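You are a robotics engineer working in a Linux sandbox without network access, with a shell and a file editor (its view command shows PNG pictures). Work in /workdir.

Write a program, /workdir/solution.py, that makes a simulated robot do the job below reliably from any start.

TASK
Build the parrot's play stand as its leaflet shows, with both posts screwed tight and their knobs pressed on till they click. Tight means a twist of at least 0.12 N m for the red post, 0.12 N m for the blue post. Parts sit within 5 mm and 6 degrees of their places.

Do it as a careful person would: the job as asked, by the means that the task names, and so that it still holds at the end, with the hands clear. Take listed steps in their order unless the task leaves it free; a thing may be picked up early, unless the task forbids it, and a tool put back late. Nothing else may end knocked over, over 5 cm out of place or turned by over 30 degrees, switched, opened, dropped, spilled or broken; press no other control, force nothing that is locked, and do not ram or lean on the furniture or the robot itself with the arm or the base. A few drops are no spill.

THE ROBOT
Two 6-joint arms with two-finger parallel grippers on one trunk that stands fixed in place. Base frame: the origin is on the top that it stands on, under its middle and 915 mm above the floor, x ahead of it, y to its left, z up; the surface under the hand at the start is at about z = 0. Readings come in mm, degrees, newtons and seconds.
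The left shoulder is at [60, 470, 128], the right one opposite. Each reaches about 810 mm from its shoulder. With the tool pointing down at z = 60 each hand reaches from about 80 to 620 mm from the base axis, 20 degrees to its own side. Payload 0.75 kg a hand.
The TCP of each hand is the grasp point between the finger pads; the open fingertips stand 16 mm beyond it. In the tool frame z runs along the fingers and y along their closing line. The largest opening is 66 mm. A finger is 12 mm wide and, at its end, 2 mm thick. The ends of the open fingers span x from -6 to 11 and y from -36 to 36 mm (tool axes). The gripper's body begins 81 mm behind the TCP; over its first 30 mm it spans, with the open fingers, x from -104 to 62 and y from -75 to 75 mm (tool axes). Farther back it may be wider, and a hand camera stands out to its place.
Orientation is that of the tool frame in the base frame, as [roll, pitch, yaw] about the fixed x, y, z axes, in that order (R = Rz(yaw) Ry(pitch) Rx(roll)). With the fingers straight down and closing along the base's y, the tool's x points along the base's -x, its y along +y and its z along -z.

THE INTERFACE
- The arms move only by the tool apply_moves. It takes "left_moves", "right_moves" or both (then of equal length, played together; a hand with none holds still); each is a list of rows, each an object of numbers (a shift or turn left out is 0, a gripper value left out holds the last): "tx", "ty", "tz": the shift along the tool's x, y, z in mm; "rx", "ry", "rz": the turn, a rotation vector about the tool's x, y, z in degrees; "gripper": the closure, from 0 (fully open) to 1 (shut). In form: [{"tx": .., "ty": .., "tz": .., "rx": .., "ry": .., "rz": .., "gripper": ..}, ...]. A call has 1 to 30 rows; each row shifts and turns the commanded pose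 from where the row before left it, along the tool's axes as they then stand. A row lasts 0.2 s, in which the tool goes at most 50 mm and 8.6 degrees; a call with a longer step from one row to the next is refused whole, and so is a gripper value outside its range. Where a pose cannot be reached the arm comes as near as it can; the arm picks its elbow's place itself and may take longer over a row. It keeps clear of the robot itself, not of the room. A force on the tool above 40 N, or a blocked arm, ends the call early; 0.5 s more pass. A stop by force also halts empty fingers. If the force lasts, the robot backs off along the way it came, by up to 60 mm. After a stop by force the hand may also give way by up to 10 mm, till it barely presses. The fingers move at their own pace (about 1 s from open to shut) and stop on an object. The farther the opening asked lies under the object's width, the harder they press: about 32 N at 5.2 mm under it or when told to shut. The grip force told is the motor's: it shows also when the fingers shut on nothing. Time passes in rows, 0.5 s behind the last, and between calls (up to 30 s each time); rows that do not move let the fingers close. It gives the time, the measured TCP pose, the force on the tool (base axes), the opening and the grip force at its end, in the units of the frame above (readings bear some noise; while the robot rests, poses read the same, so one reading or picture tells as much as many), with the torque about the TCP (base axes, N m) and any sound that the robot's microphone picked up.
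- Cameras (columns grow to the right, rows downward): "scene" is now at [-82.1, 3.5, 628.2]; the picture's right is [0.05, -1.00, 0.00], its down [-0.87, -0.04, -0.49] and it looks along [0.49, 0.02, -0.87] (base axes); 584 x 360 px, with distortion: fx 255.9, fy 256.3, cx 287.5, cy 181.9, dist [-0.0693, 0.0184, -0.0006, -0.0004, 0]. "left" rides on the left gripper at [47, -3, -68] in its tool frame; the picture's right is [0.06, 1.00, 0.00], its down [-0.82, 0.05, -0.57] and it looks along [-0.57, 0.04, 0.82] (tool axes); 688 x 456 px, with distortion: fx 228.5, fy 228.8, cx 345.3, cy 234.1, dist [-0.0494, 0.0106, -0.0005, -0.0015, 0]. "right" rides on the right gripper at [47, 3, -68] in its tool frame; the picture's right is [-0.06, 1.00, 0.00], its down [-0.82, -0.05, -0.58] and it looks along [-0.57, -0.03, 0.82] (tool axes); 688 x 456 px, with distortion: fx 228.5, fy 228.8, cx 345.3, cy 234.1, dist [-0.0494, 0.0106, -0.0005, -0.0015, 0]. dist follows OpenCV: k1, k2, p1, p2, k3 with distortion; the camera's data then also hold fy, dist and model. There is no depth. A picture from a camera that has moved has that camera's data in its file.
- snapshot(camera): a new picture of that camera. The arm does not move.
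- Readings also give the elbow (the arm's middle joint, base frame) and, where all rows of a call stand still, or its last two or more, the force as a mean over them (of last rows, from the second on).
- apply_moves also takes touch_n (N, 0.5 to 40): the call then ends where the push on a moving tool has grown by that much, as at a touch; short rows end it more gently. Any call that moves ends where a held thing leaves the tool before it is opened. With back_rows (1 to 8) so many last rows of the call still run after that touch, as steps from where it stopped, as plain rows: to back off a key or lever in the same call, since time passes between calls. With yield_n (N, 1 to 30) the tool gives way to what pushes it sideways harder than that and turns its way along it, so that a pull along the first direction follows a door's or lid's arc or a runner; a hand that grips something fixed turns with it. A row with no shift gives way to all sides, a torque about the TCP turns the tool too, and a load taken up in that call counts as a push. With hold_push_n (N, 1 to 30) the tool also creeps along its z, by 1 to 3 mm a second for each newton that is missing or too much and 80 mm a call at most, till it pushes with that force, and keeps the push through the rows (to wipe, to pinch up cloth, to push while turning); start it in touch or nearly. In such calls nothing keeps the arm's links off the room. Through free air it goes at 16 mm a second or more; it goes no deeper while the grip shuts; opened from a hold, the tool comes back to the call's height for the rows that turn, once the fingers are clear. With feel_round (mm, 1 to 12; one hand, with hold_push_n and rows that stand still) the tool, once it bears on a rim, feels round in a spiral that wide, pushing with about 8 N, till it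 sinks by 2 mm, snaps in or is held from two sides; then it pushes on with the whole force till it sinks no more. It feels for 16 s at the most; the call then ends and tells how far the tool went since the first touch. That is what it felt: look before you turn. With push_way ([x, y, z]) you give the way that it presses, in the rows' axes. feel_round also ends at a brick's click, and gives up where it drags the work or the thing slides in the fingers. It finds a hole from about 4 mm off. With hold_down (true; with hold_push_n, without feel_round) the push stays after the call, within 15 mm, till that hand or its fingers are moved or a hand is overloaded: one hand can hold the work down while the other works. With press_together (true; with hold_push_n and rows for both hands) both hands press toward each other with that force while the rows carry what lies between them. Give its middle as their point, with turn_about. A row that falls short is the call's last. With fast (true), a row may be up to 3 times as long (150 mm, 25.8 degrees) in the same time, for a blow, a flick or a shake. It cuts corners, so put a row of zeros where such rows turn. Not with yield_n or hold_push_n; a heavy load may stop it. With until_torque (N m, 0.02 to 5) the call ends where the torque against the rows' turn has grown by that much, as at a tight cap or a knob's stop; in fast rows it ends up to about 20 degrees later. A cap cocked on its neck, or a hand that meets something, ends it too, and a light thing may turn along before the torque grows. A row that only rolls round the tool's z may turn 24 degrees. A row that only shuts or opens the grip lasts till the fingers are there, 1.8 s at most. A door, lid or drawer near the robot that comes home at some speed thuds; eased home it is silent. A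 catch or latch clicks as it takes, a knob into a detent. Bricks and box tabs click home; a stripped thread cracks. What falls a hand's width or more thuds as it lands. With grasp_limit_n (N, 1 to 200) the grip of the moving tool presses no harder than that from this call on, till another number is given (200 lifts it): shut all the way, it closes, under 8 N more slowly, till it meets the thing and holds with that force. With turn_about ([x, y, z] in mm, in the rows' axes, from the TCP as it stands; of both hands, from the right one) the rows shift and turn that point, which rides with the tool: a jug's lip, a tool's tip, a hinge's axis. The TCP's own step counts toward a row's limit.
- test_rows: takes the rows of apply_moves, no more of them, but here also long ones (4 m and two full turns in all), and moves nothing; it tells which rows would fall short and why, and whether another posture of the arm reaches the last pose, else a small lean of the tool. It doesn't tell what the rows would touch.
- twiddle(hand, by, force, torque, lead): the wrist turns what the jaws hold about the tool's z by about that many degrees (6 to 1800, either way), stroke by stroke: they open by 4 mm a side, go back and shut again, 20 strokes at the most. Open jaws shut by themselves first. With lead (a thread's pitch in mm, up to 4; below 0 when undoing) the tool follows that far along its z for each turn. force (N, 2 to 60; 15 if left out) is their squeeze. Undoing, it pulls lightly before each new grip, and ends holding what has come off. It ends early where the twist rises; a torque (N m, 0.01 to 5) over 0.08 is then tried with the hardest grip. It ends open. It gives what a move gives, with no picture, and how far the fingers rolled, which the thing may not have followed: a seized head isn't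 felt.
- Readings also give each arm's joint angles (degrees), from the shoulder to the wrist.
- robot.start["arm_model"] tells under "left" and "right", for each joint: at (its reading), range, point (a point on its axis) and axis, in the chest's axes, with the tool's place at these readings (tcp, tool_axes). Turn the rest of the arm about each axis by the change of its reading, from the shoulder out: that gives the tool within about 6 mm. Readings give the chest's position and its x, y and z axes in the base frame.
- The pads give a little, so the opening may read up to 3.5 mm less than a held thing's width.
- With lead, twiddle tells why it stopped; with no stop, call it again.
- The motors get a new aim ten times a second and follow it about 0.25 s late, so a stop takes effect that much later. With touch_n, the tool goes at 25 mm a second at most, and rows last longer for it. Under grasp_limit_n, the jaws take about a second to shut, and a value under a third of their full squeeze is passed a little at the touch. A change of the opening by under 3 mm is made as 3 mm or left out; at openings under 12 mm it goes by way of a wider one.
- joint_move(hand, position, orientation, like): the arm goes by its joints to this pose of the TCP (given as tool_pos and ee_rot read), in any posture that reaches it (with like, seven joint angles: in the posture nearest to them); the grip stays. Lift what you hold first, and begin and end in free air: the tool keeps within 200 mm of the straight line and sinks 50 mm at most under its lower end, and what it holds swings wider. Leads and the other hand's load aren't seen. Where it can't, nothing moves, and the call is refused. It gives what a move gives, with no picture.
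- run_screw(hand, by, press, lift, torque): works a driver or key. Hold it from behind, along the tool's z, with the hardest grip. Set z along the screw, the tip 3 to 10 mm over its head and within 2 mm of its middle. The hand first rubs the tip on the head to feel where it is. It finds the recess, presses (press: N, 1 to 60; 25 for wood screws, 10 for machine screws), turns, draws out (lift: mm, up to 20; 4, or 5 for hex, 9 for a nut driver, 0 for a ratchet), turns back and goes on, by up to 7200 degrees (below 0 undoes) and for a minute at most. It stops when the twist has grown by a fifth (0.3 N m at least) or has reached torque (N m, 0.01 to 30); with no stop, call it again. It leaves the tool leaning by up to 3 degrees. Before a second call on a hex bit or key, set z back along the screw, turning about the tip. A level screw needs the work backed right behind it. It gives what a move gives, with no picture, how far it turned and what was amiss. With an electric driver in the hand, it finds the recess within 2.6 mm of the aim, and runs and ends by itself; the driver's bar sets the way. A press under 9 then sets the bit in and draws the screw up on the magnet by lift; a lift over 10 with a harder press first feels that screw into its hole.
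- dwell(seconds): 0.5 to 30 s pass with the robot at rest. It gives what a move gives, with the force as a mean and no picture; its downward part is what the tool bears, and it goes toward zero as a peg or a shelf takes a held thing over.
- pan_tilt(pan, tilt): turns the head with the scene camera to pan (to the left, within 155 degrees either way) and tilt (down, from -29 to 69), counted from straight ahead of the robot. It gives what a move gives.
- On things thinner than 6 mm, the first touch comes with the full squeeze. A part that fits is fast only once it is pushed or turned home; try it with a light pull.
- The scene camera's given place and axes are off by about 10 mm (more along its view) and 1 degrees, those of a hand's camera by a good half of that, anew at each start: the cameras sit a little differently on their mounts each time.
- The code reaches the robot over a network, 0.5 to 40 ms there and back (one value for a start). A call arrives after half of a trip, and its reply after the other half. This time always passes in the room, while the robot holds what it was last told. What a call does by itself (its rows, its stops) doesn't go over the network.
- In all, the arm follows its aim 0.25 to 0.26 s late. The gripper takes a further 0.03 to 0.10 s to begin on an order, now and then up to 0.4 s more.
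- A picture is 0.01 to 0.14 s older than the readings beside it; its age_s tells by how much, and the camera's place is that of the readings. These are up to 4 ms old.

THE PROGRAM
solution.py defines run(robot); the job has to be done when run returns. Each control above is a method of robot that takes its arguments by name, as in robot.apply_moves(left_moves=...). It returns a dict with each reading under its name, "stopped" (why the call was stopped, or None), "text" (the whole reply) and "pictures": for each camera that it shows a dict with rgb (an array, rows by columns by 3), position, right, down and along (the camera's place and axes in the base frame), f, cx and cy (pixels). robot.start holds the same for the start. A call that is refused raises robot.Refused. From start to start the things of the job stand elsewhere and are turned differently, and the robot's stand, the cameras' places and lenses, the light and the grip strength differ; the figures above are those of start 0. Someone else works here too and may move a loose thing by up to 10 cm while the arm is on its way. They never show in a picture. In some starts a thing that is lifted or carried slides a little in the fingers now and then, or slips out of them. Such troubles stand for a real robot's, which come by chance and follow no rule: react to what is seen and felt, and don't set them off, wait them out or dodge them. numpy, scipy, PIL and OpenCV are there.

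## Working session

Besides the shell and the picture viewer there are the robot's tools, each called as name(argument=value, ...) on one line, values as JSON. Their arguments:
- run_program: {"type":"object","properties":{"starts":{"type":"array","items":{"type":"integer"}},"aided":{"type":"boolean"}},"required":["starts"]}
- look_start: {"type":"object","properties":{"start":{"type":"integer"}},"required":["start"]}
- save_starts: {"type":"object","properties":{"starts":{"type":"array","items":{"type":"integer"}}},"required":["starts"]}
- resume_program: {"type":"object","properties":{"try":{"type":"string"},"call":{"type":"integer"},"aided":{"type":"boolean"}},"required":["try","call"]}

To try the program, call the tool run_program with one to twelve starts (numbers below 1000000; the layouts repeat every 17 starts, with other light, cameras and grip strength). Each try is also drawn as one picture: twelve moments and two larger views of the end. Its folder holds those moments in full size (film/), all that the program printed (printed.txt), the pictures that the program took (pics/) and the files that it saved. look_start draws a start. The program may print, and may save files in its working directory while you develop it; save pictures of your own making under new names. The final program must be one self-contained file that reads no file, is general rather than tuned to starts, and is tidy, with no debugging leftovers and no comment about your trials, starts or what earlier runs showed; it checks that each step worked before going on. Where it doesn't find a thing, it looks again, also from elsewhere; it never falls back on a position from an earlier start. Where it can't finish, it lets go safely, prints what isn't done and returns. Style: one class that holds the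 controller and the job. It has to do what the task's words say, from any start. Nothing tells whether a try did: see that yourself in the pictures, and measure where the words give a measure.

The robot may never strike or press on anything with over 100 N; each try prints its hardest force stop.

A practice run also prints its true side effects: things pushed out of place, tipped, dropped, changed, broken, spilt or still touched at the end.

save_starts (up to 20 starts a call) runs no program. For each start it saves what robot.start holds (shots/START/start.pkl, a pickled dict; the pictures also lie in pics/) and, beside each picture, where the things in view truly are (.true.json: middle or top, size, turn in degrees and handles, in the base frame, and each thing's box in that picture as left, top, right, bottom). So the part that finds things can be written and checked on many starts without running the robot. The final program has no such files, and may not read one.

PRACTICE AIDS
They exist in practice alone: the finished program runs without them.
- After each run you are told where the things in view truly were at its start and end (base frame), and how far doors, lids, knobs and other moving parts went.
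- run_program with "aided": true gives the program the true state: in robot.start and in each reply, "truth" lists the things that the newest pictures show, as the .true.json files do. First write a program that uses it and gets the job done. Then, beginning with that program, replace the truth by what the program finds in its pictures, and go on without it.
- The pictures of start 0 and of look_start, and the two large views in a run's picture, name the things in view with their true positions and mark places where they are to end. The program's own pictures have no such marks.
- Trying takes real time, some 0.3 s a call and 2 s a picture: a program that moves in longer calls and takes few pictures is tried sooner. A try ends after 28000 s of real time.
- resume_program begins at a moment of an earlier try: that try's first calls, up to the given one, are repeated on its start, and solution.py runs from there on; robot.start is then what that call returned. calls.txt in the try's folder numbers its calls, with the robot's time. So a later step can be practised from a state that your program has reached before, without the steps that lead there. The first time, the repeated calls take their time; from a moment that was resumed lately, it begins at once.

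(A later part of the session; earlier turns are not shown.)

```bash
cd /workdir && cat src/a_geometry.py src/b_shapes.py src/c_parts.py
```

```text
"""Builds the parrot's play stand with two arms, steered by the hand cameras.

Lengths are in mm and angles in degrees.  A pose is a 4 x 4 matrix, in the robot's base frame unless said otherwise.
"""
from itertools import islice
from types import SimpleNamespace as Record

import cv2
import numpy as np
from scipy.linalg import block_diag
from scipy.spatial.transform import Rotation

X, Y, Z = np.eye(3)


# ---------------------------------------------------------------- poses (most of these also take stacks of them)

def length(v):
    return np.linalg.norm(v, axis=-1)


def unit(v):
    v = np.asarray(v, float)
    return v / np.maximum(length(v), 1e-9)[..., None]


def cross(a, b):
    return a[..., [1, 2, 0]] * b[..., [2, 0, 1]] - a[..., [2, 0, 1]] * b[..., [1, 2, 0]]


def turn(vector):
    """The rotation matrix of a rotation vector."""
    return cv2.Rodrigues(np.radians(np.asarray(vector, float)))[0]


def turn_of(matrix):
    """The rotation vector of a rotation matrix."""
    return Rotation.from_matrix(matrix[..., :3, :3]).as_rotvec(degrees=True)


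def about(axis, angle):
    """The pose that turns about axis 0, 1 or 2."""
    angle = np.radians(angle)
    i, j = (axis + 1) % 3, (axis + 2) % 3
    t = np.zeros(np.shape(angle) + (4, 4))
    t[..., axis, axis] = t[..., 3, 3] = 1
    t[..., i, i] = t[..., j, j] = np.cos(angle)
    t[..., j, i], t[..., i, j] = np.sin(angle), -np.sin(angle)
    return t


def pose(place=(0, 0, 0), axes=None):
    t = np.tile(np.eye(4), np.shape(place)[:-1] + (1, 1))
    t[..., :3, 3] = place
    if axes is not None:
        t[..., :3, :3] = axes
    return t


def flat(x, y, z, yaw=0.0):
    return pose((x, y, z)) @ about(2, yaw)


def inverse(t):
    back = np.swapaxes(t[..., :3, :3], -1, -2)
    return pose(-(back @ t[..., :3, 3:])[..., 0], back)


def apply(t, points):
    return np.asarray(points, float) @ np.swapaxes(t[..., :3, :3], -1, -2) + (t[..., None, :3, 3] if t.ndim > 2 else t[:3, 3])


def shifted(t, shift):
    return pose(shift) @ t


def nudged(t, step):
    """The pose shifted by step[:3] and turned about its own origin by step[3:], in the outer axes."""
    return pose(t[:3, 3] + step[:3], turn(step[3:6]) @ t[:3, :3])


def gap(a, b):
    """The step with which nudged() takes pose a to pose b."""
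    return np.r_[b[:3, 3] - a[:3, 3], turn_of(b[:3, :3] @ a[:3, :3].T)]


def between(a, b, count):
    """So many evenly spaced poses after a, up to b."""
    step = gap(a, b)
    return np.array([nudged(a, step * (i + 1) / count) for i in range(count)])


def yaw_of(t):
    return np.degrees(np.arctan2(t[1, 0], t[0, 0]))


def wrap(angle, period=360.0):
    return (angle + period / 2) % period - period / 2


def angle_between(a, b):
    return np.degrees(np.arccos(np.clip((unit(a) * unit(b)).sum(-1), -1, 1)))


def align(a, b):
    """The smallest rotation that takes direction a to direction b."""
    return turn(unit(np.cross(a, b)) * angle_between(a, b))


def twists(points, axes):
    """How turns of one degree about these axes shift and turn whatever lies at the origin: a column for each."""
    axes = np.radians(axes)
    return np.vstack([cross(np.broadcast_to(points, axes.shape), axes).T, axes.T])


# ---------------------------------------------------------------- shapes
# A shape lists what of a thing can be seen (edges, rods, a ball), the room it takes up (solids), and the paint to
# look for when searching for it (probes).  An edge is a set of points, each with its tangent and the normals of the
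# two faces that meet there; a painted edge lies within one face.

HUES = ('wood', 'red', 'blue', 'green', 'yellow', 'orange', 'dark', 'steel', 'finger')
STEP = 3.0
NO_SPHERES = np.zeros((0, 4))


def edge(points, tangents, first, second, hue, painted=False, step=STEP):
    rows = np.zeros((len(points), 15))
    rows[:, 0:3], rows[:, 3:6], rows[:, 6:9], rows[:, 9:12] = points, tangents, first, second
    rows[:, 12:] = HUES.index(hue), step, painted
    return rows


def spread(a, b, step=STEP):
    a, b = np.asarray(a, float), np.asarray(b, float)
    count = max(2, round(length(b - a) / step))
    return a + np.outer((np.arange(count) + 1) / (count + 1), b - a)


def line(a, b, first, second, hue, painted=False, step=STEP):
    return edge(spread(a, b, step), unit(np.subtract(b, a)), first, second, hue, painted, step)


def spokes(count, axis=Z):
    """So many directions all round an axis."""
    u = unit(cross(axis, Y if abs(axis[1]) < 0.9 else X))
    angles = np.linspace(0, 2 * np.pi, count, endpoint=False)
    return np.outer(np.cos(angles), u) + np.outer(np.sin(angles), cross(axis, u))


def circle(centre, axis, radius, hue, painted=False, side=1, step=2.5, bevel=(0, 0)):
    """A rim whose flat face looks along axis; side is -1 where the thing lies outside the circle."""
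    out = spokes(max(12, round(6.3 * radius / step)), axis)
    return edge(centre + radius * out, cross(axis, out), unit(axis + bevel[0] * side * out),
                unit(side * out + bevel[1] * axis), hue, painted, step)


def outline(corners, normal, hue, painted=False, step=STEP):
    """The edges of a flat face whose corners run anticlockwise about its normal."""
    corners = np.asarray(corners, float)
    return np.vstack([line(a, b, normal, unit(cross(b - a, normal)), hue, painted, step)
                      for a, b in zip(corners, np.roll(corners, -1, 0))])


def prism(corners, rise, hue, step=STEP):
    """The edges of a face (corners anticlockwise about rise) that is drawn out by rise."""
    corners, up = np.asarray(corners, float), unit(rise)
    rows = [outline(corners + rise, up, hue, step=step), outline(corners[::-1], -up, hue, step=step)]
    for a, b, c in zip(np.roll(corners, 1, 0), corners, np.roll(corners, -1, 0)):
        if cross(b - a, c - b) @ up > 0:
            rows.append(line(b, b + rise, unit(cross(b - a, up)), unit(cross(c - b, up)), hue, step=step))
    return np.vstack(rows)


def rectangle(x0, x1, y0, y1, z):
    return [(x0, y0, z), (x1, y0, z), (x1, y1, z), (x0, y1, z)]


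def rod(a, b, radius, hue):
    points = spread(a, b)
    rows = np.zeros((len(points), 9))
    rows[:, 0:3], rows[:, 3:6], rows[:, 6:] = points, unit(np.subtract(b, a)), (radius, HUES.index(hue), STEP)
    return rows


def box(x0, x1, y0, y1, z0, z1, round_about=None):
    """A solid: a box, or the cylinder in it about the given axis (0, 1 or 2)."""
    low, high = np.array([x0, y0, z0], float), np.array([x1, y1, z1], float)
    return Record(middle=(low + high) / 2, half=(high - low) / 2, axis=round_about)


def drum(radius, z0, z1, x=0.0, y=0.0):
    return box(x - radius, x + radius, y - radius, y + radius, z0, z1, 2)


def lattice(xs, ys, zs):
    return np.stack(np.meshgrid(xs, ys, zs, indexing='ij'), -1).reshape(-1, 3).astype(float)


def beads(solid, most=8.0):
    """Spheres (x, y, z, radius) that fill a solid."""
    radius = min(most, solid.half.min())
    reach = solid.half - radius
    points = lattice(*[np.linspace(-r, r, int(np.ceil(2 * r / max(1.5 * radius, 9))) + 1) for r in reach])
    if solid.axis is not None:
        across = np.arange(3) != solid.axis
        points[:, across] /= np.maximum(length(points[:, across]) / max(reach[across][0], 1e-6), 1)[:, None]
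    return np.c_[points + solid.middle, np.full(len(points), radius)]


def moved_spheres(t, spheres):
    centres = apply(t, spheres[:, :3])
    return np.concatenate([centres, np.broadcast_to(spheres[:, 3:], centres.shape[:-1] + (1,))], -1)


def sphere_gaps(spheres, others):
    """The distance from each sphere to the nearest of the others."""
    squares = (spheres[..., :3] ** 2).sum(-1)[..., None] + (others[:, :3] ** 2).sum(-1) - 2 * spheres[..., :3] @ others[:, :3].T
    return (np.sqrt(np.maximum(squares, 0)) - spheres[..., 3:] - others[:, 3]).min(-1)


def shape(edges=(), rods=(), ball=None, solids=(), probes=(), period=0, rest=0.0, falls=()):
    """period is the turn about z after which it looks the same (0: any), rest the height of its origin on a top.

    falls are the other poses in which it may come to lie on a top.
    """
    corners = np.array([solid.middle + sign * solid.half for solid in solids for sign in (-1, 1)] or [np.zeros(3)])
    middle, half = (corners.max(0) + corners.min(0)) / 2, np.ptp(corners, axis=0) / 2
    return Record(edges=np.vstack([np.zeros((0, 15)), *edges]), rods=np.vstack([np.zeros((0, 9)), *rods]), ball=ball,
                  solids=solids, beads=np.vstack([NO_SPHERES, *map(beads, solids)]), middle=middle, half=half,
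                  radius=length(half) + 2, probes=probes, period=period, lies=[pose(rest * Z), *falls])


def turnable(form, place):
    """Whether a turn about the vertical shows on a shape in that pose."""
    return bool(form.period or abs(place[2, 2]) < 0.9)


def contour(form, eye):
    """The points of a shape that can show as an edge from eye: rows of point, tangent, outward way, hue, spacing."""
    e = form.edges
    sight = unit(eye - e[:, 0:3])
    first, second = (sight * e[:, 6:9]).sum(1), (sight * e[:, 9:12]).sum(1)
    painted = e[:, 14] > 0
    out = np.where(painted[:, None], e[:, 9:12], e[:, 6:9] + e[:, 9:12])
    rows = [np.c_[e[:, 0:6], out, e[:, 12:14]][np.where(painted, first > 0.15, first * second < 0)]]
    r = form.rods
    across = eye - r[:, 0:3]
    across -= (across * r[:, 3:6]).sum(1, keepdims=True) * r[:, 3:6]
    cos = r[:, 6] / np.maximum(length(across), 1e-6)
    r, across, cos = r[cos < 0.9], unit(across[cos < 0.9]), cos[cos < 0.9, None]
    for sign in (1, -1):
        out = cos * across + sign * np.sqrt(1 - cos ** 2) * cross(r[:, 3:6], across)
        rows.append(np.c_[r[:, 0:3] + r[:, 6:7] * out, r[:, 3:6], out, r[:, 7:9]])
    if form.ball:
        middle, radius, hue = form.ball
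        way = unit(eye - middle)
        cos = min(radius / length(eye - middle), 0.9)
        rim = circle(middle + radius * cos * way, way, radius * np.sqrt(1 - cos ** 2), hue, step=2.0)
        rows.append(np.c_[rim[:, 0:6], rim[:, 9:14]][rim[:, 2] > 1.0])
    return np.vstack(rows)


def hides(solid, eye, points, margins):
    """Which of the points lie behind the solid, grown by their margins, as seen from eye."""
    start, way, half = eye - solid.middle, points - eye, np.maximum(solid.half + margins[:, None], 0.1)
    way = np.where(np.abs(way) < 1e-9, 1e-9, way)
    a, b = (-half - start) / way, (half - start) / way
    enter, leave = np.minimum(a, b), np.maximum(a, b)
    if solid.axis is not None:
        i, j = [k for k in range(3) if k != solid.axis]
        square = way[:, i] ** 2 + way[:, j] ** 2
        middle = -(start[i] * way[:, i] + start[j] * way[:, j]) / square
        chord = middle ** 2 - (start[i] ** 2 + start[j] ** 2 - half[:, i] ** 2) / square
        root = np.sqrt(np.maximum(chord, 0))
        enter[:, i], leave[:, i] = middle - root, np.where(chord > 0, middle + root, -1)
    enter, leave = enter.max(1), leave.min(1)
    return (enter < leave) & (enter < 1 - (2.0 + 2 * np.maximum(margins, 0)) / length(way)) & (leave > 0)


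def behind_spheres(spheres, eye, points):
    """For each of the points, whether any sphere (x, y, z, radius) stands between it and eye."""
    centres = spheres[:, :3] - eye
    along = unit(points - eye) @ centres.T
    return (((centres ** 2).sum(1) - along ** 2 < spheres[:, 3] ** 2) & (along > 0)
            & (along < length(points - eye)[:, None])).any(1)


def distance_to(solid, points):
    """The distance of the points from the solid, below zero inside it."""
    d = np.abs(points - solid.middle)
    if solid.axis is None:
        d = d - solid.half
    else:
        i, j = [k for k in range(3) if k != solid.axis]
        d = np.stack([np.hypot(d[..., i], d[..., j]) - solid.half[i], d[..., solid.axis] - solid.half[solid.axis]], -1)
    return length(np.maximum(d, 0)) + np.minimum(d.max(-1), 0)


# ---------------------------------------------------------------- the kit

TRAY_FLOOR, TRAY_RIM, BASE_TOP = 5.0, 13.0, 26.0
POST_X, POST_Y, STUD, SHOULDER, POST_LENGTH = 108.0, 72.0, 14.0, 174.0, 205.0
SLOT_X, SLOT_Y, SLOT_DEPTH = 45.0, -30.0, 16.0
CUP_X, CUP_Y = 100.0, -55.0
STAIRS = [(-52.5 + 35 * k, 50.0 + 28 * k) for k in range(4)]  # middle and top of each step of a ladder side
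NOTCH_DEPTH, PEG = 12.0, 4.4
BOTH = (-1, 1)


def base_shape():
    edges = [prism(rectangle(-140, 140, -110, 110, 0), BASE_TOP * Z, 'wood', 5.0)]
    probes = [(lattice((-125, -65, -20, 20, 65, 125), (-98, -5, 25), [BASE_TOP]), 'wood', 1.0),
              (spokes(24) * [190, 160, 0] + BASE_TOP * Z, 'wood', -0.3)]
    for sign, hue in zip(BOTH, ('red', 'blue')):
        disc = np.array([sign * POST_X, POST_Y, BASE_TOP])
        edges += [circle(disc, Z, 28.7, hue, True),
                  outline(rectangle(sign * SLOT_X - 4.35, sign * SLOT_X + 4.35, SLOT_Y - 70.4, SLOT_Y + 70.4, BASE_TOP),
                          Z, 'dark', True)]
        probes += [(disc + 21 * spokes(8), hue, 1.0), (disc + 37 * spokes(8), hue, -0.5)]
    return shape(edges, solids=[box(-140, 140, -110, 110, 0, BASE_TOP),
                                *[drum(29, BASE_TOP, BASE_TOP + 8.5, sign * CUP_X, CUP_Y) for sign in BOTH]],
                 probes=probes, period=360)


def post_shape(hue):
    """The origin is the tip of the threaded stud."""
    heights = np.linspace(35, 165, 6)
    return shape([circle(SHOULDER * Z, Z, 11, hue), circle(STUD * Z, -Z, 11, hue), circle(POST_LENGTH * Z, Z, 5, 'wood')],
                 [rod((STUD + 8) * Z, SHOULDER * Z, 11, hue), rod(SHOULDER * Z, (POST_LENGTH - 1) * Z, 5, 'wood')],
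                 solids=[drum(3, 0, STUD), drum(11, STUD, SHOULDER), drum(5, SHOULDER, POST_LENGTH)],
                 probes=[(lattice((-4, 4), (-4, 4), heights), hue, 1.0), (lattice((-14, 14), (-14, 14), heights), hue, -0.4),
                         (lattice([0], [0], (0, 200)), hue, -0.3), (lattice([0], [0], (182, 190, 198)), 'wood', 0.1)],
                 rest=3.0, falls=[pose((-94, 0, 11)) @ about(1, 90)])


def ring_shape(hue):
    edges = [circle(13.7 * Z, Z, 12, hue, side=-1)]
    for top, way in ((16, Z), (0, -Z)):
        edges += [circle(top * Z - 2.3 * way, way, 24, hue, bevel=(1, 0)), circle(top * Z, way, 21.7, hue, bevel=(0, 1))]
    return shape(edges, [rod(2 * Z, 14 * Z, 24, hue)], solids=[drum(6, 0.5, 15.5, *17.5 * way[:2]) for way in spokes(12)],
                 probes=[(18 * spokes(12) + 14 * Z, hue, 1.0), (35 * spokes(12) + 9 * Z, hue, -0.7)])


def knob_shape(hue):
    return shape(ball=(11.9 * Z, 15.7, hue), solids=[drum(14.5, 6.5, 17.5), drum(10.5, 0, 23.5)],
                 probes=[(9 * spokes(8) + 12 * Z, hue, 1.0), (25 * spokes(12) + 12 * Z, hue, -2.0)])


def perch_shape():
    ends = [(sign * POST_X - 12, sign * POST_X + 12) for sign in BOTH]
    along = np.linspace(-114, 114, 14)
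    return shape([*[prism(rectangle(*end, -12, 12, 0), 18 * Z, 'wood') for end in ends],
                  *[circle(np.array([sign * POST_X, 0, 18]), Z, 5.5, 'dark', True, step=2) for sign in BOTH]],
                 [rod((-96, 0, 9), (96, 0, 9), 9, 'wood')],
                 solids=[box(-96, 96, -9, 9, 0, 18, 0), *[box(*end, -12, 12, 0, 18) for end in ends]],
                 probes=[(lattice(along, (-4, 4), [10]), 'wood', 1.0), (lattice(along, (-19, 19), [10]), 'wood', -1.0),
                         (lattice((-130, 130), [0], [10]), 'wood', -0.3)], period=180)


def side_shape():
    """A ladder side stands across x, with its tall end toward +y."""
    corners, solids, inside, outside = [(-70, 0), (70, 0)], [], [], [(0, -80, 25), (0, 80, 25), (0, 80, 105)]
    for middle, top in STAIRS[::-1]:
        floor = top - NOTCH_DEPTH
        corners += [(middle + 17.5, top), (middle + 5.1, top), (middle + 5.1, floor), (middle - 5.1, floor),
                    (middle - 5.1, top), (middle - 17.5, top)]
        solids += [box(-4, 4, middle - 17.5, middle + 17.5, 0, floor), box(-4, 4, middle - 17.5, middle - 5.1, floor - 5, top),
                   box(-4, 4, middle + 5.1, middle + 17.5, floor - 5, top)]
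        inside += [(0, middle + shift, height) for shift in (-11, 11) for height in (15, top - 5)]
        outside += [(0, middle - 5, top + 15), (-12, middle, 0), (12, middle, 0)]
    edges = prism([(-4, y, z) for y, z in corners], 8 * X, 'orange')
    return shape([edges[(edges[:, 2] > 12) | (np.abs(edges[:, 1]) > 45)]], solids=solids, period=360,
                 probes=[(np.array(inside, float), 'orange', 1.0), (np.array(outside, float), 'orange', -0.8)])


def rung_shape():
    """The origin is the middle of the rung, which lies along x."""
    along = np.linspace(-35, 35, 6)
    return shape([circle(sign * end * X, sign * X, radius, 'wood', step=2) for sign in BOTH for end, radius in ((39, 7.5), (55, PEG))],
                 [rod(-39 * X, 39 * X, 7.5, 'wood'), *[rod(sign * 39 * X, sign * 55 * X, PEG, 'wood') for sign in BOTH]],
                 solids=[box(-39, 39, -7.5, 7.5, -7.5, 7.5, 0), box(-55, 55, -PEG, PEG, -PEG, PEG, 0)],
                 probes=[(lattice(along, (-3, 3), [0]), 'wood', 0.75), (lattice((-49, 49), [0], [0]), 'wood', 0.25),
                         (lattice(along, (-15, 15), [0]), 'wood', -1.0), (lattice((-64, 64), [0], [0]), 'wood', -0.5)],
                 period=180, rest=7.3)


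def cup_shape():
    return shape([circle(35 * Z, Z, 27.5, 'steel', True)], solids=[drum(22, 0, 18), drum(26, 18, 34)],
                 probes=[(27.5 * way[None] + 35 * Z, 'rim %d' % (k % 12), 1 / 24) for k, way in enumerate(spokes(24))])


def finger_shape(opening):
    """The edges of the fingers that their own camera sees, in the tool's frame."""
    lines = (((7, 0, 16), (-2.4, 0, 15.9), (0, -1, 0.3)), ((-2.4, 0, 15.9), (-28.86, 7.25, -55), (-0.3, -1, 0)),
             ((7.84, 2.43, 14), (15.29, 19.91, -25), (1, 1, 0)))
    return shape([line((a + opening / 2 * Y) * [1, sign, 1], (b + opening / 2 * Y) * [1, sign, 1], (0.3, 0, -1),
                       np.multiply(out, [1, sign, 1]), 'finger', True, 2.0) for a, b, out in lines for sign in BOTH])


def kit():
    """The shape of each thing by its name, in the order in which they are best searched for."""
    return {'base': base_shape(), 'red post': post_shape('red'), 'blue post': post_shape('blue'),
            'red knob': knob_shape('red'), 'blue knob': knob_shape('blue'),
            'yellow ring': ring_shape('yellow'), 'green ring': ring_shape('green'), 'perch': perch_shape(),
            **{f'side {k}': side_shape() for k in (1, 2)}, **{f'rung {k}': rung_shape() for k in (1, 2, 3, 4)},
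            **{f'cup {k}': cup_shape() for k in (1, 2)}}
```

```bash
cd /workdir && cat src/d_vision.py src/e_arm.py
```

```text
# ---------------------------------------------------------------- pictures

# Hue angle (from, to) and saturation (from, to) of each paint in the plane of log(R/G) and log(G/B).
PAINTS = {'wood': (42, 88, 0.1, 0.66), 'red': (-16, 11, 0.45, 9), 'blue': (-142, -98, 0.3, 9),
          'green': (112, 158, 0.28, 9), 'yellow': (69, 100, 0.47, 9), 'orange': (20, 54, 0.5, 9)}


def ramp(value, middle, width):
    return np.clip((value - middle) / width + 0.5, 0, 1)


def camera_pose(data):
    return pose(data['position'], Rotation.from_matrix(np.array([data['right'], data['down'], data['along']]).T).as_matrix())


def develop(data):
    """A picture with its lens, its camera's pose as read, and its colours set against the white."""
    rgb = np.asarray(data['rgb'], np.float32)
    soft = cv2.GaussianBlur(rgb, (0, 0), 0.7)
    log = np.log(soft + 10)
    a, b = log[..., 0] - log[..., 1], log[..., 1] - log[..., 2]
    pale = (soft.min(2) > 100) & (soft.max(2) < 252)
    white = np.zeros(2)
    for reach in (0.2, 0.12, 0.08):
        near = pale & (np.hypot(a - white[0], b - white[1]) < reach)
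        if near.sum() > 1500:
            white = np.array([np.median(a[near]), np.median(b[near])])
    a, b = a - white[0], b - white[1]
    return Record(rgb=soft, light=log.mean(2), hue=np.degrees(np.arctan2(b, a)), strength=np.hypot(a, b),
                  focal=np.array([data['f'], data.get('fy', data['f'])]), centre=np.array([data['cx'], data['cy']]),
                  lens=np.array(data.get('dist', np.zeros(5)), float), size=np.array(rgb.shape[1::-1]),
                  pose=camera_pose(data), free=np.ones(rgb.shape[:2], np.uint8), maps={})


def paint_map(picture, hue):
    """How much each pixel looks like that paint, from 0 to 1."""
    if hue not in picture.maps:
        a0, a1, s0, s1 = PAINTS[hue]
        picture.maps[hue] = (ramp(picture.hue, a0, 10) * ramp(picture.hue, a1, -10) * ramp(picture.strength, s0, 0.5 * s0)
                             * ramp(picture.strength, s1, -0.2) * ramp(picture.rgb.max(2), 45, 25)).astype(np.float32)
    return picture.maps[hue]


def project(picture, points):
    """The pixels of points in the camera's frame; what lies behind the camera comes out far off."""
    k1, k2, p1, p2, k3 = picture.lens
    depth = np.maximum(points[..., 2], 1e-3)
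    x, y = np.clip(points[..., 0] / depth, -3, 3), np.clip(points[..., 1] / depth, -3, 3)
    r2 = x * x + y * y
    radial = 1 + np.minimum(r2, 4) * (k1 + np.minimum(r2, 4) * (k2 + np.minimum(r2, 4) * k3))
    return np.stack([x * radial + 2 * p1 * x * y + p2 * (r2 + 2 * x * x),
                     y * radial + p1 * (r2 + 2 * y * y) + 2 * p2 * x * y], -1) * picture.focal + picture.centre


def pixels_of(picture, points):
    return project(picture, apply(inverse(picture.pose), points))


def sample(image, pixels):
    pixels = pixels.astype(np.float32)
    return cv2.remap(image, pixels[..., 0], pixels[..., 1], cv2.INTER_LINEAR, borderMode=cv2.BORDER_REPLICATE)


def in_view(picture, pixels, border=4):
    inside = ((pixels > border) & (pixels < picture.size - 1 - border)).all(-1)
    index = np.clip(np.rint(pixels), 0, picture.size - 1).astype(int)
    return inside & (picture.free[index[..., 1], index[..., 0]] > 0)


def blank_fingers(picture, mount, opening):
    """Marks the pixels that the camera's own fingers cover."""
    corners = np.array([(-38, 9.8, -80), (-2.4, 0, 16), (8, 0, 17), (8, 2.5, 15), (17, 23, -33), (20, 60, -37), (20, 120, -50)])
    covered = np.zeros_like(picture.free)
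    for sign in BOTH:
        pixels = project(picture, apply(inverse(mount), (corners + opening / 2 * Y) * [1, sign, 1]))
        pixels = np.vstack([pixels, picture.centre + [sign * 900, 500], [pixels[0, 0], picture.centre[1] + 500]])
        cv2.fillPoly(covered, [np.rint(pixels).astype(np.int32)], 1)
    picture.free[cv2.dilate(covered, np.ones((7, 7))) > 0] = 0


def visible_marks(picture, scene, spheres):
    """The contour points of the things in scene, a list of (shape, pose), that nothing hides."""
    eye = picture.pose[:3, 3]
    rows = []
    for owner, (form, place) in enumerate(scene):
        c = contour(form, apply(inverse(place), eye))
        rows.append(np.c_[apply(place, c[:, 0:3]), c[:, 3:6] @ place[:3, :3].T, c[:, 6:9] @ place[:3, :3].T, c[:, 9:],
                          np.full(len(c), owner)])
    rows = np.vstack(rows)
    rows = rows[((rows[:, :3] - eye) @ picture.pose[:3, 2] > 12) & in_view(picture, pixels_of(picture, rows[:, :3]))]
    hidden = behind_spheres(spheres, eye, rows[:, :3])
    for owner, (form, place) in enumerate(scene):
        middle = apply(place, form.middle) - eye
        near = np.flatnonzero(~hidden & (length(cross(unit(rows[:, :3] - eye), middle)) < form.radius))
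        back = inverse(place)
        for solid in form.solids if len(near) else ():
            hidden[near] |= hides(solid, apply(back, eye), apply(back, rows[near, :3]), np.where(rows[near, 11] == owner, -0.7, 0.6))
    rows = rows[~hidden]
    points = rows[:, :3]
    pixels = pixels_of(picture, points)
    slopes = np.stack([(pixels_of(picture, points + 0.1 * axis) - pixels) / 0.1 for axis in (X, Y, Z)], 2)
    along, outward = (slopes @ rows[:, 3:6, None])[..., 0], (slopes @ rows[:, 6:9, None])[..., 0]
    normals = unit(along)[:, ::-1] * [1, -1]
    normals *= np.sign((outward * normals).sum(1, keepdims=True))
    return Record(points=points, pixels=pixels, normals=normals, slopes=(normals[:, :, None] * slopes).sum(1),
                  hues=rows[:, 9].astype(int), owners=rows[:, 11].astype(int),
                  weights=np.minimum(length(along) * rows[:, 10] / 2.5, 1.0))


def find_edges(picture, marks, reaches):
    """Searches across each mark, as far as its reach, for its edge: the offset in pixels and whether there was one."""
    offsets = np.arange(-np.ceil(reaches.max()) - 3, np.ceil(reaches.max()) + 3.1, 0.5)
    grid = marks.pixels[:, None] + offsets[:, None] * marks.normals[:, None]
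    along = marks.normals[:, None, ::-1] * [1, -1]
    colours = (sample(picture.rgb, grid) + sample(picture.rgb, grid + along) + sample(picture.rgb, grid - along)) / 3
    slope = np.zeros(grid.shape[:2])
    slope[:, 1:-1] = length(colours[:, 2:] - colours[:, :-2])
    fits = np.zeros(grid.shape[:2])
    for index in np.unique(marks.hues):
        rows, hue = marks.hues == index, HUES[index]
        values = sample(paint_map(picture, hue) if hue in PAINTS else picture.light, grid[rows])
        inner, outer = np.roll(values, 4, 1), np.roll(values, -4, 1)
        if hue in PAINTS:
            fits[rows] = inner * (1 - 0.7 * outer) * np.minimum(slope[rows] / 14, 1) * ramp(slope[rows], 40, 200)
        elif hue == 'steel':
            fits[rows] = np.minimum(slope[rows] / 60, 1)
        else:
            fits[rows] = np.minimum((outer - inner) / (1.2 if hue == 'dark' else 1.0), 1)
    peak = (slope >= np.roll(slope, 1, 1)) & (slope > np.roll(slope, -1, 1)) & (np.abs(offsets) <= reaches[:, None])
    fits *= peak & (fits > 0.1) & in_view(picture, grid, 2)
    best = np.argmax(fits * np.exp(-(offsets / reaches[:, None]) ** 2), 1)
    rows = np.arange(len(best))
    found = fits[rows, best] > 0
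    best = np.clip(best, 1, len(offsets) - 2)
    left, middle, right = slope[rows, best - 1], slope[rows, best], slope[rows, best + 1]
    fine = np.clip(0.5 * (left - right) / np.minimum(left - 2 * middle + right, -1e-6), -0.5, 0.5)
    return offsets[best] + 0.5 * fine, found


def top_view(picture, hue, xs, ys, height):
    """What shows at each spot of a level: a paint, or for 'rim k' an edge across the k-th of twelve directions."""
    pixels = pixels_of(picture, lattice(xs, ys, [height])).reshape(len(xs), len(ys), 2)
    seen = in_view(picture, pixels)
    if hue in PAINTS:
        return sample(paint_map(picture, hue), pixels) * seen
    down, right = np.gradient(cv2.GaussianBlur(sample(picture.light, pixels), (0, 0), 0.6), xs[1] - xs[0])
    way = spokes(24)[int(hue.split()[1])]
    across, along = np.abs(down * way[0] + right * way[1]), np.abs(down * way[1] - right * way[0])
    return cv2.dilate(np.clip((across - 1.5 * along) / 0.04, 0, 1).astype(np.float32), np.ones((2, 2))) * seen


def likely_places(picture, form, lie, floor, low, high, cell=2.0):
    """Where between the corners low and high a shape may lie so on a floor: (score up to 1, pose), best first."""
    lie = shifted(lie, floor * Z)
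    rim = int(max(np.abs(apply(lie, points)[:, :2]).max() for points, _, _ in form.probes) * 1.5 / cell) + 1
    span = int(15 / cell)
    xs, ys = [np.arange(a - (rim + span) * cell, b + (rim + span) * cell, cell) for a, b in zip(low, high)]
    size = np.array([len(xs), len(ys)]) - 2 * rim
    best, best_yaw, views = np.full(size, -9.0), np.zeros(size), {}
    for yaw in np.arange(0, max(form.period if lie[2, 2] > 0.9 else 360 * turnable(form, lie), 1), 4.0):
        score = np.zeros(size, np.float32)
        for points, hue, weight in form.probes:
            for x, y, z in apply(about(2, yaw) @ lie, points).round(1):
                if (hue, z) not in views:
                    views[hue, z] = top_view(picture, hue, xs, ys, z).astype(np.float32)
                i, j = rim + round(x / cell), rim + round(y / cell)
                score += np.float32(weight / len(points)) * views[hue, z][i:i + size[0], j:j + size[1]]
        best_yaw[score > best] = yaw
        best = np.maximum(best, score)
    best = best / sum(max(weight, 0) for _, _, weight in form.probes)
    smooth = cv2.GaussianBlur(best, (0, 0), 0.8)
    peaks = (smooth >= cv2.dilate(smooth, np.ones((2 * span + 1, 2 * span + 1)))) & (best > 0.2)
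    peaks = np.argwhere(peaks[span:-span, span:-span]) + span
    return sorted(((best[i, j], flat(xs[i + rim], ys[j + rim], 0, best_yaw[i, j]) @ lie) for i, j in peaks),
                  key=lambda found: -found[0])


# ---------------------------------------------------------------- the arms

HANDS = ('left', 'right')
SHOULDERS = {'left': np.array([60.0, 470.0, 128.0]), 'right': np.array([60.0, -470.0, 128.0])}
MIRROR = {'left': np.array([-1, 1, 1, -1, 1, -1]), 'right': np.ones(6)}
UPPER_ARM, ELBOW_BEND, FOREARM, HAND = 305.94, 11.31, 300.0, 200.0
JOINT_LOW, JOINT_HIGH = np.array([-120, -95, 30, -165, -98, -168]), np.array([120, 64, 168, 165, 122, 168])
DOWN = about(1, 180.0)
OPEN = 66.0
LEVERS = np.array([8.0, 8.0, 6.5, 3.5, 4.0, 1.8])  # about how far each joint moves the gripper, per degree
# How far each joint trails its command: per N m that it bears, by friction, and by friction per N m.
TRAIL = np.array([[0, -0.155, -0.13, -0.3, -0.3, 0], [0.27, 0.15, 0.28, 0.12, 0.1, 0.24], [0, 0.07, 0.03, 0, 0, 0]]).T
TRAIL_SPREAD = np.array([[0, 0.03, 0.03, 0.15, 0.15, 0], [0.08, 0.1, 0.1, 0.04, 0.05, 0.08], [0, 0.01, 0.01, 0, 0, 0]]).T


def joints_of(reading, hand):
    return np.delete(np.array(reading[hand + '_joint angles'], float), 2) * MIRROR[hand]


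def links(hand, q):
    """The tool's pose, and a point and the axis of each joint.  Joint angles are counted alike for both arms."""
    base = pose(SHOULDERS[hand]) @ about(2, q[..., 0])
    elbow = base @ about(1, q[..., 1] + ELBOW_BEND) @ pose(UPPER_ARM * Z) @ about(1, q[..., 2] - ELBOW_BEND)
    wrist = elbow @ pose(FOREARM * Z) @ about(2, q[..., 3])
    tool = wrist @ about(1, q[..., 4]) @ about(2, q[..., 5]) @ pose(HAND * Z)
    return (tool, np.stack([t[..., :3, 3] for t in (base, base, elbow, wrist, wrist, wrist)], -2),
            np.stack([t[..., :3, k] for t, k in zip((base, base, elbow, wrist, wrist, tool), (2, 1, 1, 2, 1, 2))], -2))


def joints_for(hand, tool, near=np.zeros(6)):
    """The joint angles for a pose of the tool, with the forearm's roll nearest to that of near; NaN out of reach."""
    wrist = tool[..., :3, 3] - HAND * tool[..., :3, 2] - SHOULDERS[hand]
    out, up, span = length(wrist[..., :2]), wrist[..., 2], length(wrist)
    span = np.where((span > 60) & (span < UPPER_ARM + FOREARM), span, np.nan)
    upper = np.arctan2(out, up) - np.arccos((span ** 2 + UPPER_ARM ** 2 - FOREARM ** 2) / (2 * span * UPPER_ARM))
    fore = np.degrees(np.arctan2(out - UPPER_ARM * np.sin(upper), up - UPPER_ARM * np.cos(upper)))
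    q1, q2 = np.degrees(np.arctan2(wrist[..., 1], wrist[..., 0])), np.degrees(upper) - ELBOW_BEND
    rest = about(1, -fore) @ about(2, -q1) @ tool
    q4, q5, q6 = np.degrees([np.arctan2(rest[..., 1, 2], rest[..., 0, 2]), np.arccos(np.clip(rest[..., 2, 2], -1, 1)),
                             np.arctan2(rest[..., 2, 1], -rest[..., 2, 0])])
    flip = np.abs(wrap(q4 - near[..., 3])) > 90
    return np.stack([q1, q2, fore - q2, wrap(q4 + 180 * flip), np.where(flip, -q5, q5), wrap(q6 + 180 * flip)], -1)


def leeway(q):
    """How far the nearest joint is from the end of its useful range."""
    return np.nan_to_num(np.minimum(q - JOINT_LOW, JOINT_HIGH - q).min(-1), nan=-99)


def joint_way(a, b, count):
    """Postures from a to b, along which the forearm does not roll while the wrist is nearly straight."""
    q = np.linspace(a, b, count)
    shares = np.cumsum(np.r_[0, np.clip(np.abs(q[1:, 4] + q[:-1, 4]) / 30 - 0.5, 1e-6, 1)])
    q[:, 3] = a[3] + (b[3] - a[3]) * shares / shares[-1]
    return q


def burdens(hand, q):
    """The torque of the arm's own weight on each joint, in N m."""
    tool, points, axes = links(hand, q)
    centres = np.array([points[1:3].mean(0), points[2:4].mean(0), apply(tool, (-10, 0, -120))])
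    weights = np.array([[8, 7.5, 9]] * 2 + [[0, 7.5, 9]] + [[0, 0, 9]] * 3) / 1000
    return (cross(((centres - points[:, None]) * weights[..., None]).sum(1), -Z) * axes).sum(1)


# Spheres (x, y, z, radius) in the tool's frame: a shut finger, from its tip up, and the gripper's body.
FINGER = np.array([(2.7 + x * (11 - 0.34 * z - radius) + 0.03 * (z - 16), 1.2 - 0.1 * z + radius, z, radius)
                   for z, radius in ((14.3, 1.7), (8, 3), (0, 4.5), (-11, 6.5), (-25, 9), (-45, 12)) for x in BOTH]
                  + [(7 * x, 18, -68, 13) for x in BOTH])
GRIPPER = np.vstack([*[beads(solid, 17) for solid in (box(-19, 19, -80, 80, -106, -73), box(-42, 25, -20, 20, -138, -88),
                                                       box(-40, 40, -40, 40, -175, -130))],
                     [(53, 0, -84, 11), (48, 0, -76, 9), (36, 0, -88, 7)],
                     [(x, y, z, 15) for x, z in ((-94, -111), (-76, -120), (-56, -124)) for y in (-18, 0, 18)]])
TIPS, FINGERS, LIMBS = 12, 2 * len(FINGER), 16  # how many of an arm's spheres, counted from the front or the back


def arm_spheres(hand, q, opening):
    """Spheres that fill the arm."""
    tool, points, _ = links(hand, q)
    fingers = ((FINGER + [0, opening / 2, 0, 0])[:, None] * [[1, 1, 1, 1], [1, -1, 1, 1]]).reshape(-1, 4)
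    shares = np.linspace(0, 1, LIMBS // 2)[:, None]
    limbs = np.concatenate([points[..., k, None, :] * (1 - shares) + points[..., k + 1, None, :] * shares for k in (1, 2)], -2)
    return np.concatenate([moved_spheres(tool, np.vstack([fingers, GRIPPER])),
                           np.concatenate([limbs, np.full(limbs.shape[:-1] + (1,), 48.0)], -1)], -2)


# ---------------------------------------------------------------- where each part belongs, and ways to hold it

def seats():
    """Where each part belongs, in the frame of the base and in the order of the leaflet."""
    foot, shoulder = BASE_TOP - SLOT_DEPTH, BASE_TOP - STUD + SHOULDER
    return {'red post': flat(-POST_X, POST_Y, BASE_TOP - STUD), 'blue post': flat(POST_X, POST_Y, BASE_TOP - STUD),
            'yellow ring': flat(-POST_X, POST_Y, BASE_TOP), 'green ring': flat(POST_X, POST_Y, BASE_TOP),
            'perch': flat(0, POST_Y, shoulder),
            'red knob': flat(-POST_X, POST_Y, shoulder + 18), 'blue knob': flat(POST_X, POST_Y, shoulder + 18),
            'side 1': flat(-SLOT_X, SLOT_Y, foot), 'side 2': flat(SLOT_X, SLOT_Y, foot),
            **{f'rung {k + 1}': flat(0, SLOT_Y + middle, foot + top - NOTCH_DEPTH + PEG) for k, (middle, top) in enumerate(STAIRS)},
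            'cup 1': flat(-CUP_X, CUP_Y, BASE_TOP), 'cup 2': flat(CUP_X, CUP_Y, BASE_TOP)}


def hold_at(point, lean=0.0, yaw=0.0, depth=0.0, roll=0.0):
    """A tool pose whose pads close on the point, depth beyond the TCP; it leans with its camera's side down."""
    return pose(point) @ about(0, roll) @ about(2, yaw) @ about(1, -lean) @ DOWN @ pose((-2.5, 0, -depth))


RUBS = [(0, 1.2, 1.2, 1.2)] * 3


def style(width, opening, turns, holds, rims, within, ends=(0, 0, 0), rest=0.0, back=35.0, cant=0.0, rubs=RUBS):
    """How a part is handled.

    holds are pairs of a tool pose and a cost, and turns are those that leave the part as it was.  On its way down to
    its seat the part has to pass rims at the given heights, with its ends (this point and the opposite one) aimed
    within so much; it comes to rest at a height of rest.  A cant about its y makes one edge of its foot dip in first.
    """
    return Record(width=width, opening=opening, turns=turns, rims=rims, within=within, rest=rest, back=back, cant=cant, rubs=rubs,
                  rise=rims[0] + 15, ends=np.outer(BOTH, ends), holds=np.array([hold for hold, _ in holds]), costs=np.array([cost for _, cost in holds]))


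ANY_YAW, EITHER_WAY = about(2, np.arange(0, 360, 15.0)), about(2, np.array([0.0, 180.0]))
STYLES = {
    'post': style(22, 50, ANY_YAW, [(hold_at(height * Z, lean, depth=depth), abs(height - 52) / 12 + abs(lean - 56) / 40 + depth / 4)
                                    for height in (52, 64, 76, 100) for lean in (56, 68, 80) for depth in (2, 9)],
                  [STUD], [0.35], rest=6.5),
    'ring': style(48, OPEN, ANY_YAW, [(hold_at(9.5 * Z, 52, depth=10), 0)], [POST_LENGTH - STUD, SHOULDER - STUD], [3, 0.6]),
    'perch': style(18, 30, EITHER_WAY, [(hold_at((x, 0, 9), lean, 0, 9, roll), abs(x) / 30 + abs(lean) / 50 + abs(roll) / 25)
                                        for x in (0, -25, 25) for lean in (0, -20, 20, 35, 48) for roll in (0, -12, 12, -22, 22)],
                   [POST_LENGTH - SHOULDER], [0.6], POST_X * X),
    'knob': style(31, 52, ANY_YAW, [(hold_at(12.5 * Z, lean, depth=9), abs(lean - 20) / 30) for lean in (0, 20, 35, 50, 60)], [13], [0.5], rest=2),
    'side': style(8, 32, np.eye(4)[None], [(hold_at((0, y, z), lean, yaw), abs(y - 10) / 30 + abs(z - 72) / 40 + abs(lean) / 120)
                                           for y, z in ((17, 72), (17, 85), (0, 65), (0, 72), (-15, 55)) for yaw in (-90, 90)
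                                           for lean in (0, -15, 15, -30, 30, 45)], [SLOT_DEPTH], [0.7], 70 * Y, back=60, cant=10,
                  rubs=[(2.6, 0, 1.8, 0), (-0.3, 1.1, 0, 0.8), (-0.3, 1.2, 1.2, 1.2)]),
    'rung': style(15, 36, (EITHER_WAY[:, None] @ about(0, np.arange(-50, 51, 10.0))).reshape(-1, 4, 4),
                  [(hold_at((0, 0, 0), lean, depth=10), abs(lean) / 30) for lean in (0, -15, 15, 30)], [NOTCH_DEPTH + 2], [1.0], SLOT_X * X),
    'cup': style(55, OPEN, ANY_YAW, [(hold_at(33 * Z, lean, depth=2), abs(lean) / 30) for lean in (0, 15, 30, 45, 60)], [8.5], [2.5])}
SCREW_HOLD = pose((SHOULDER - 14) * Z) @ DOWN


def sideways(errors):
    """The worse of the sideways misses of two ends."""
    return length(errors[:4].reshape(2, 2)).max()


def trim(errors, rates, joints, level=False):
    """The small turn of some joints that best undoes the sideways misses of two ends, a tilt and a height."""
    weights = 1 / np.array([0.3, 0.3, 0.3, 0.3, 0.7, 0.7, 0.4 if level else 1.5])
    rates = rates * joints * weights[:, None]
    return -np.linalg.solve(rates.T @ rates + 0.4 * np.eye(6), rates.T @ (errors * weights))
```

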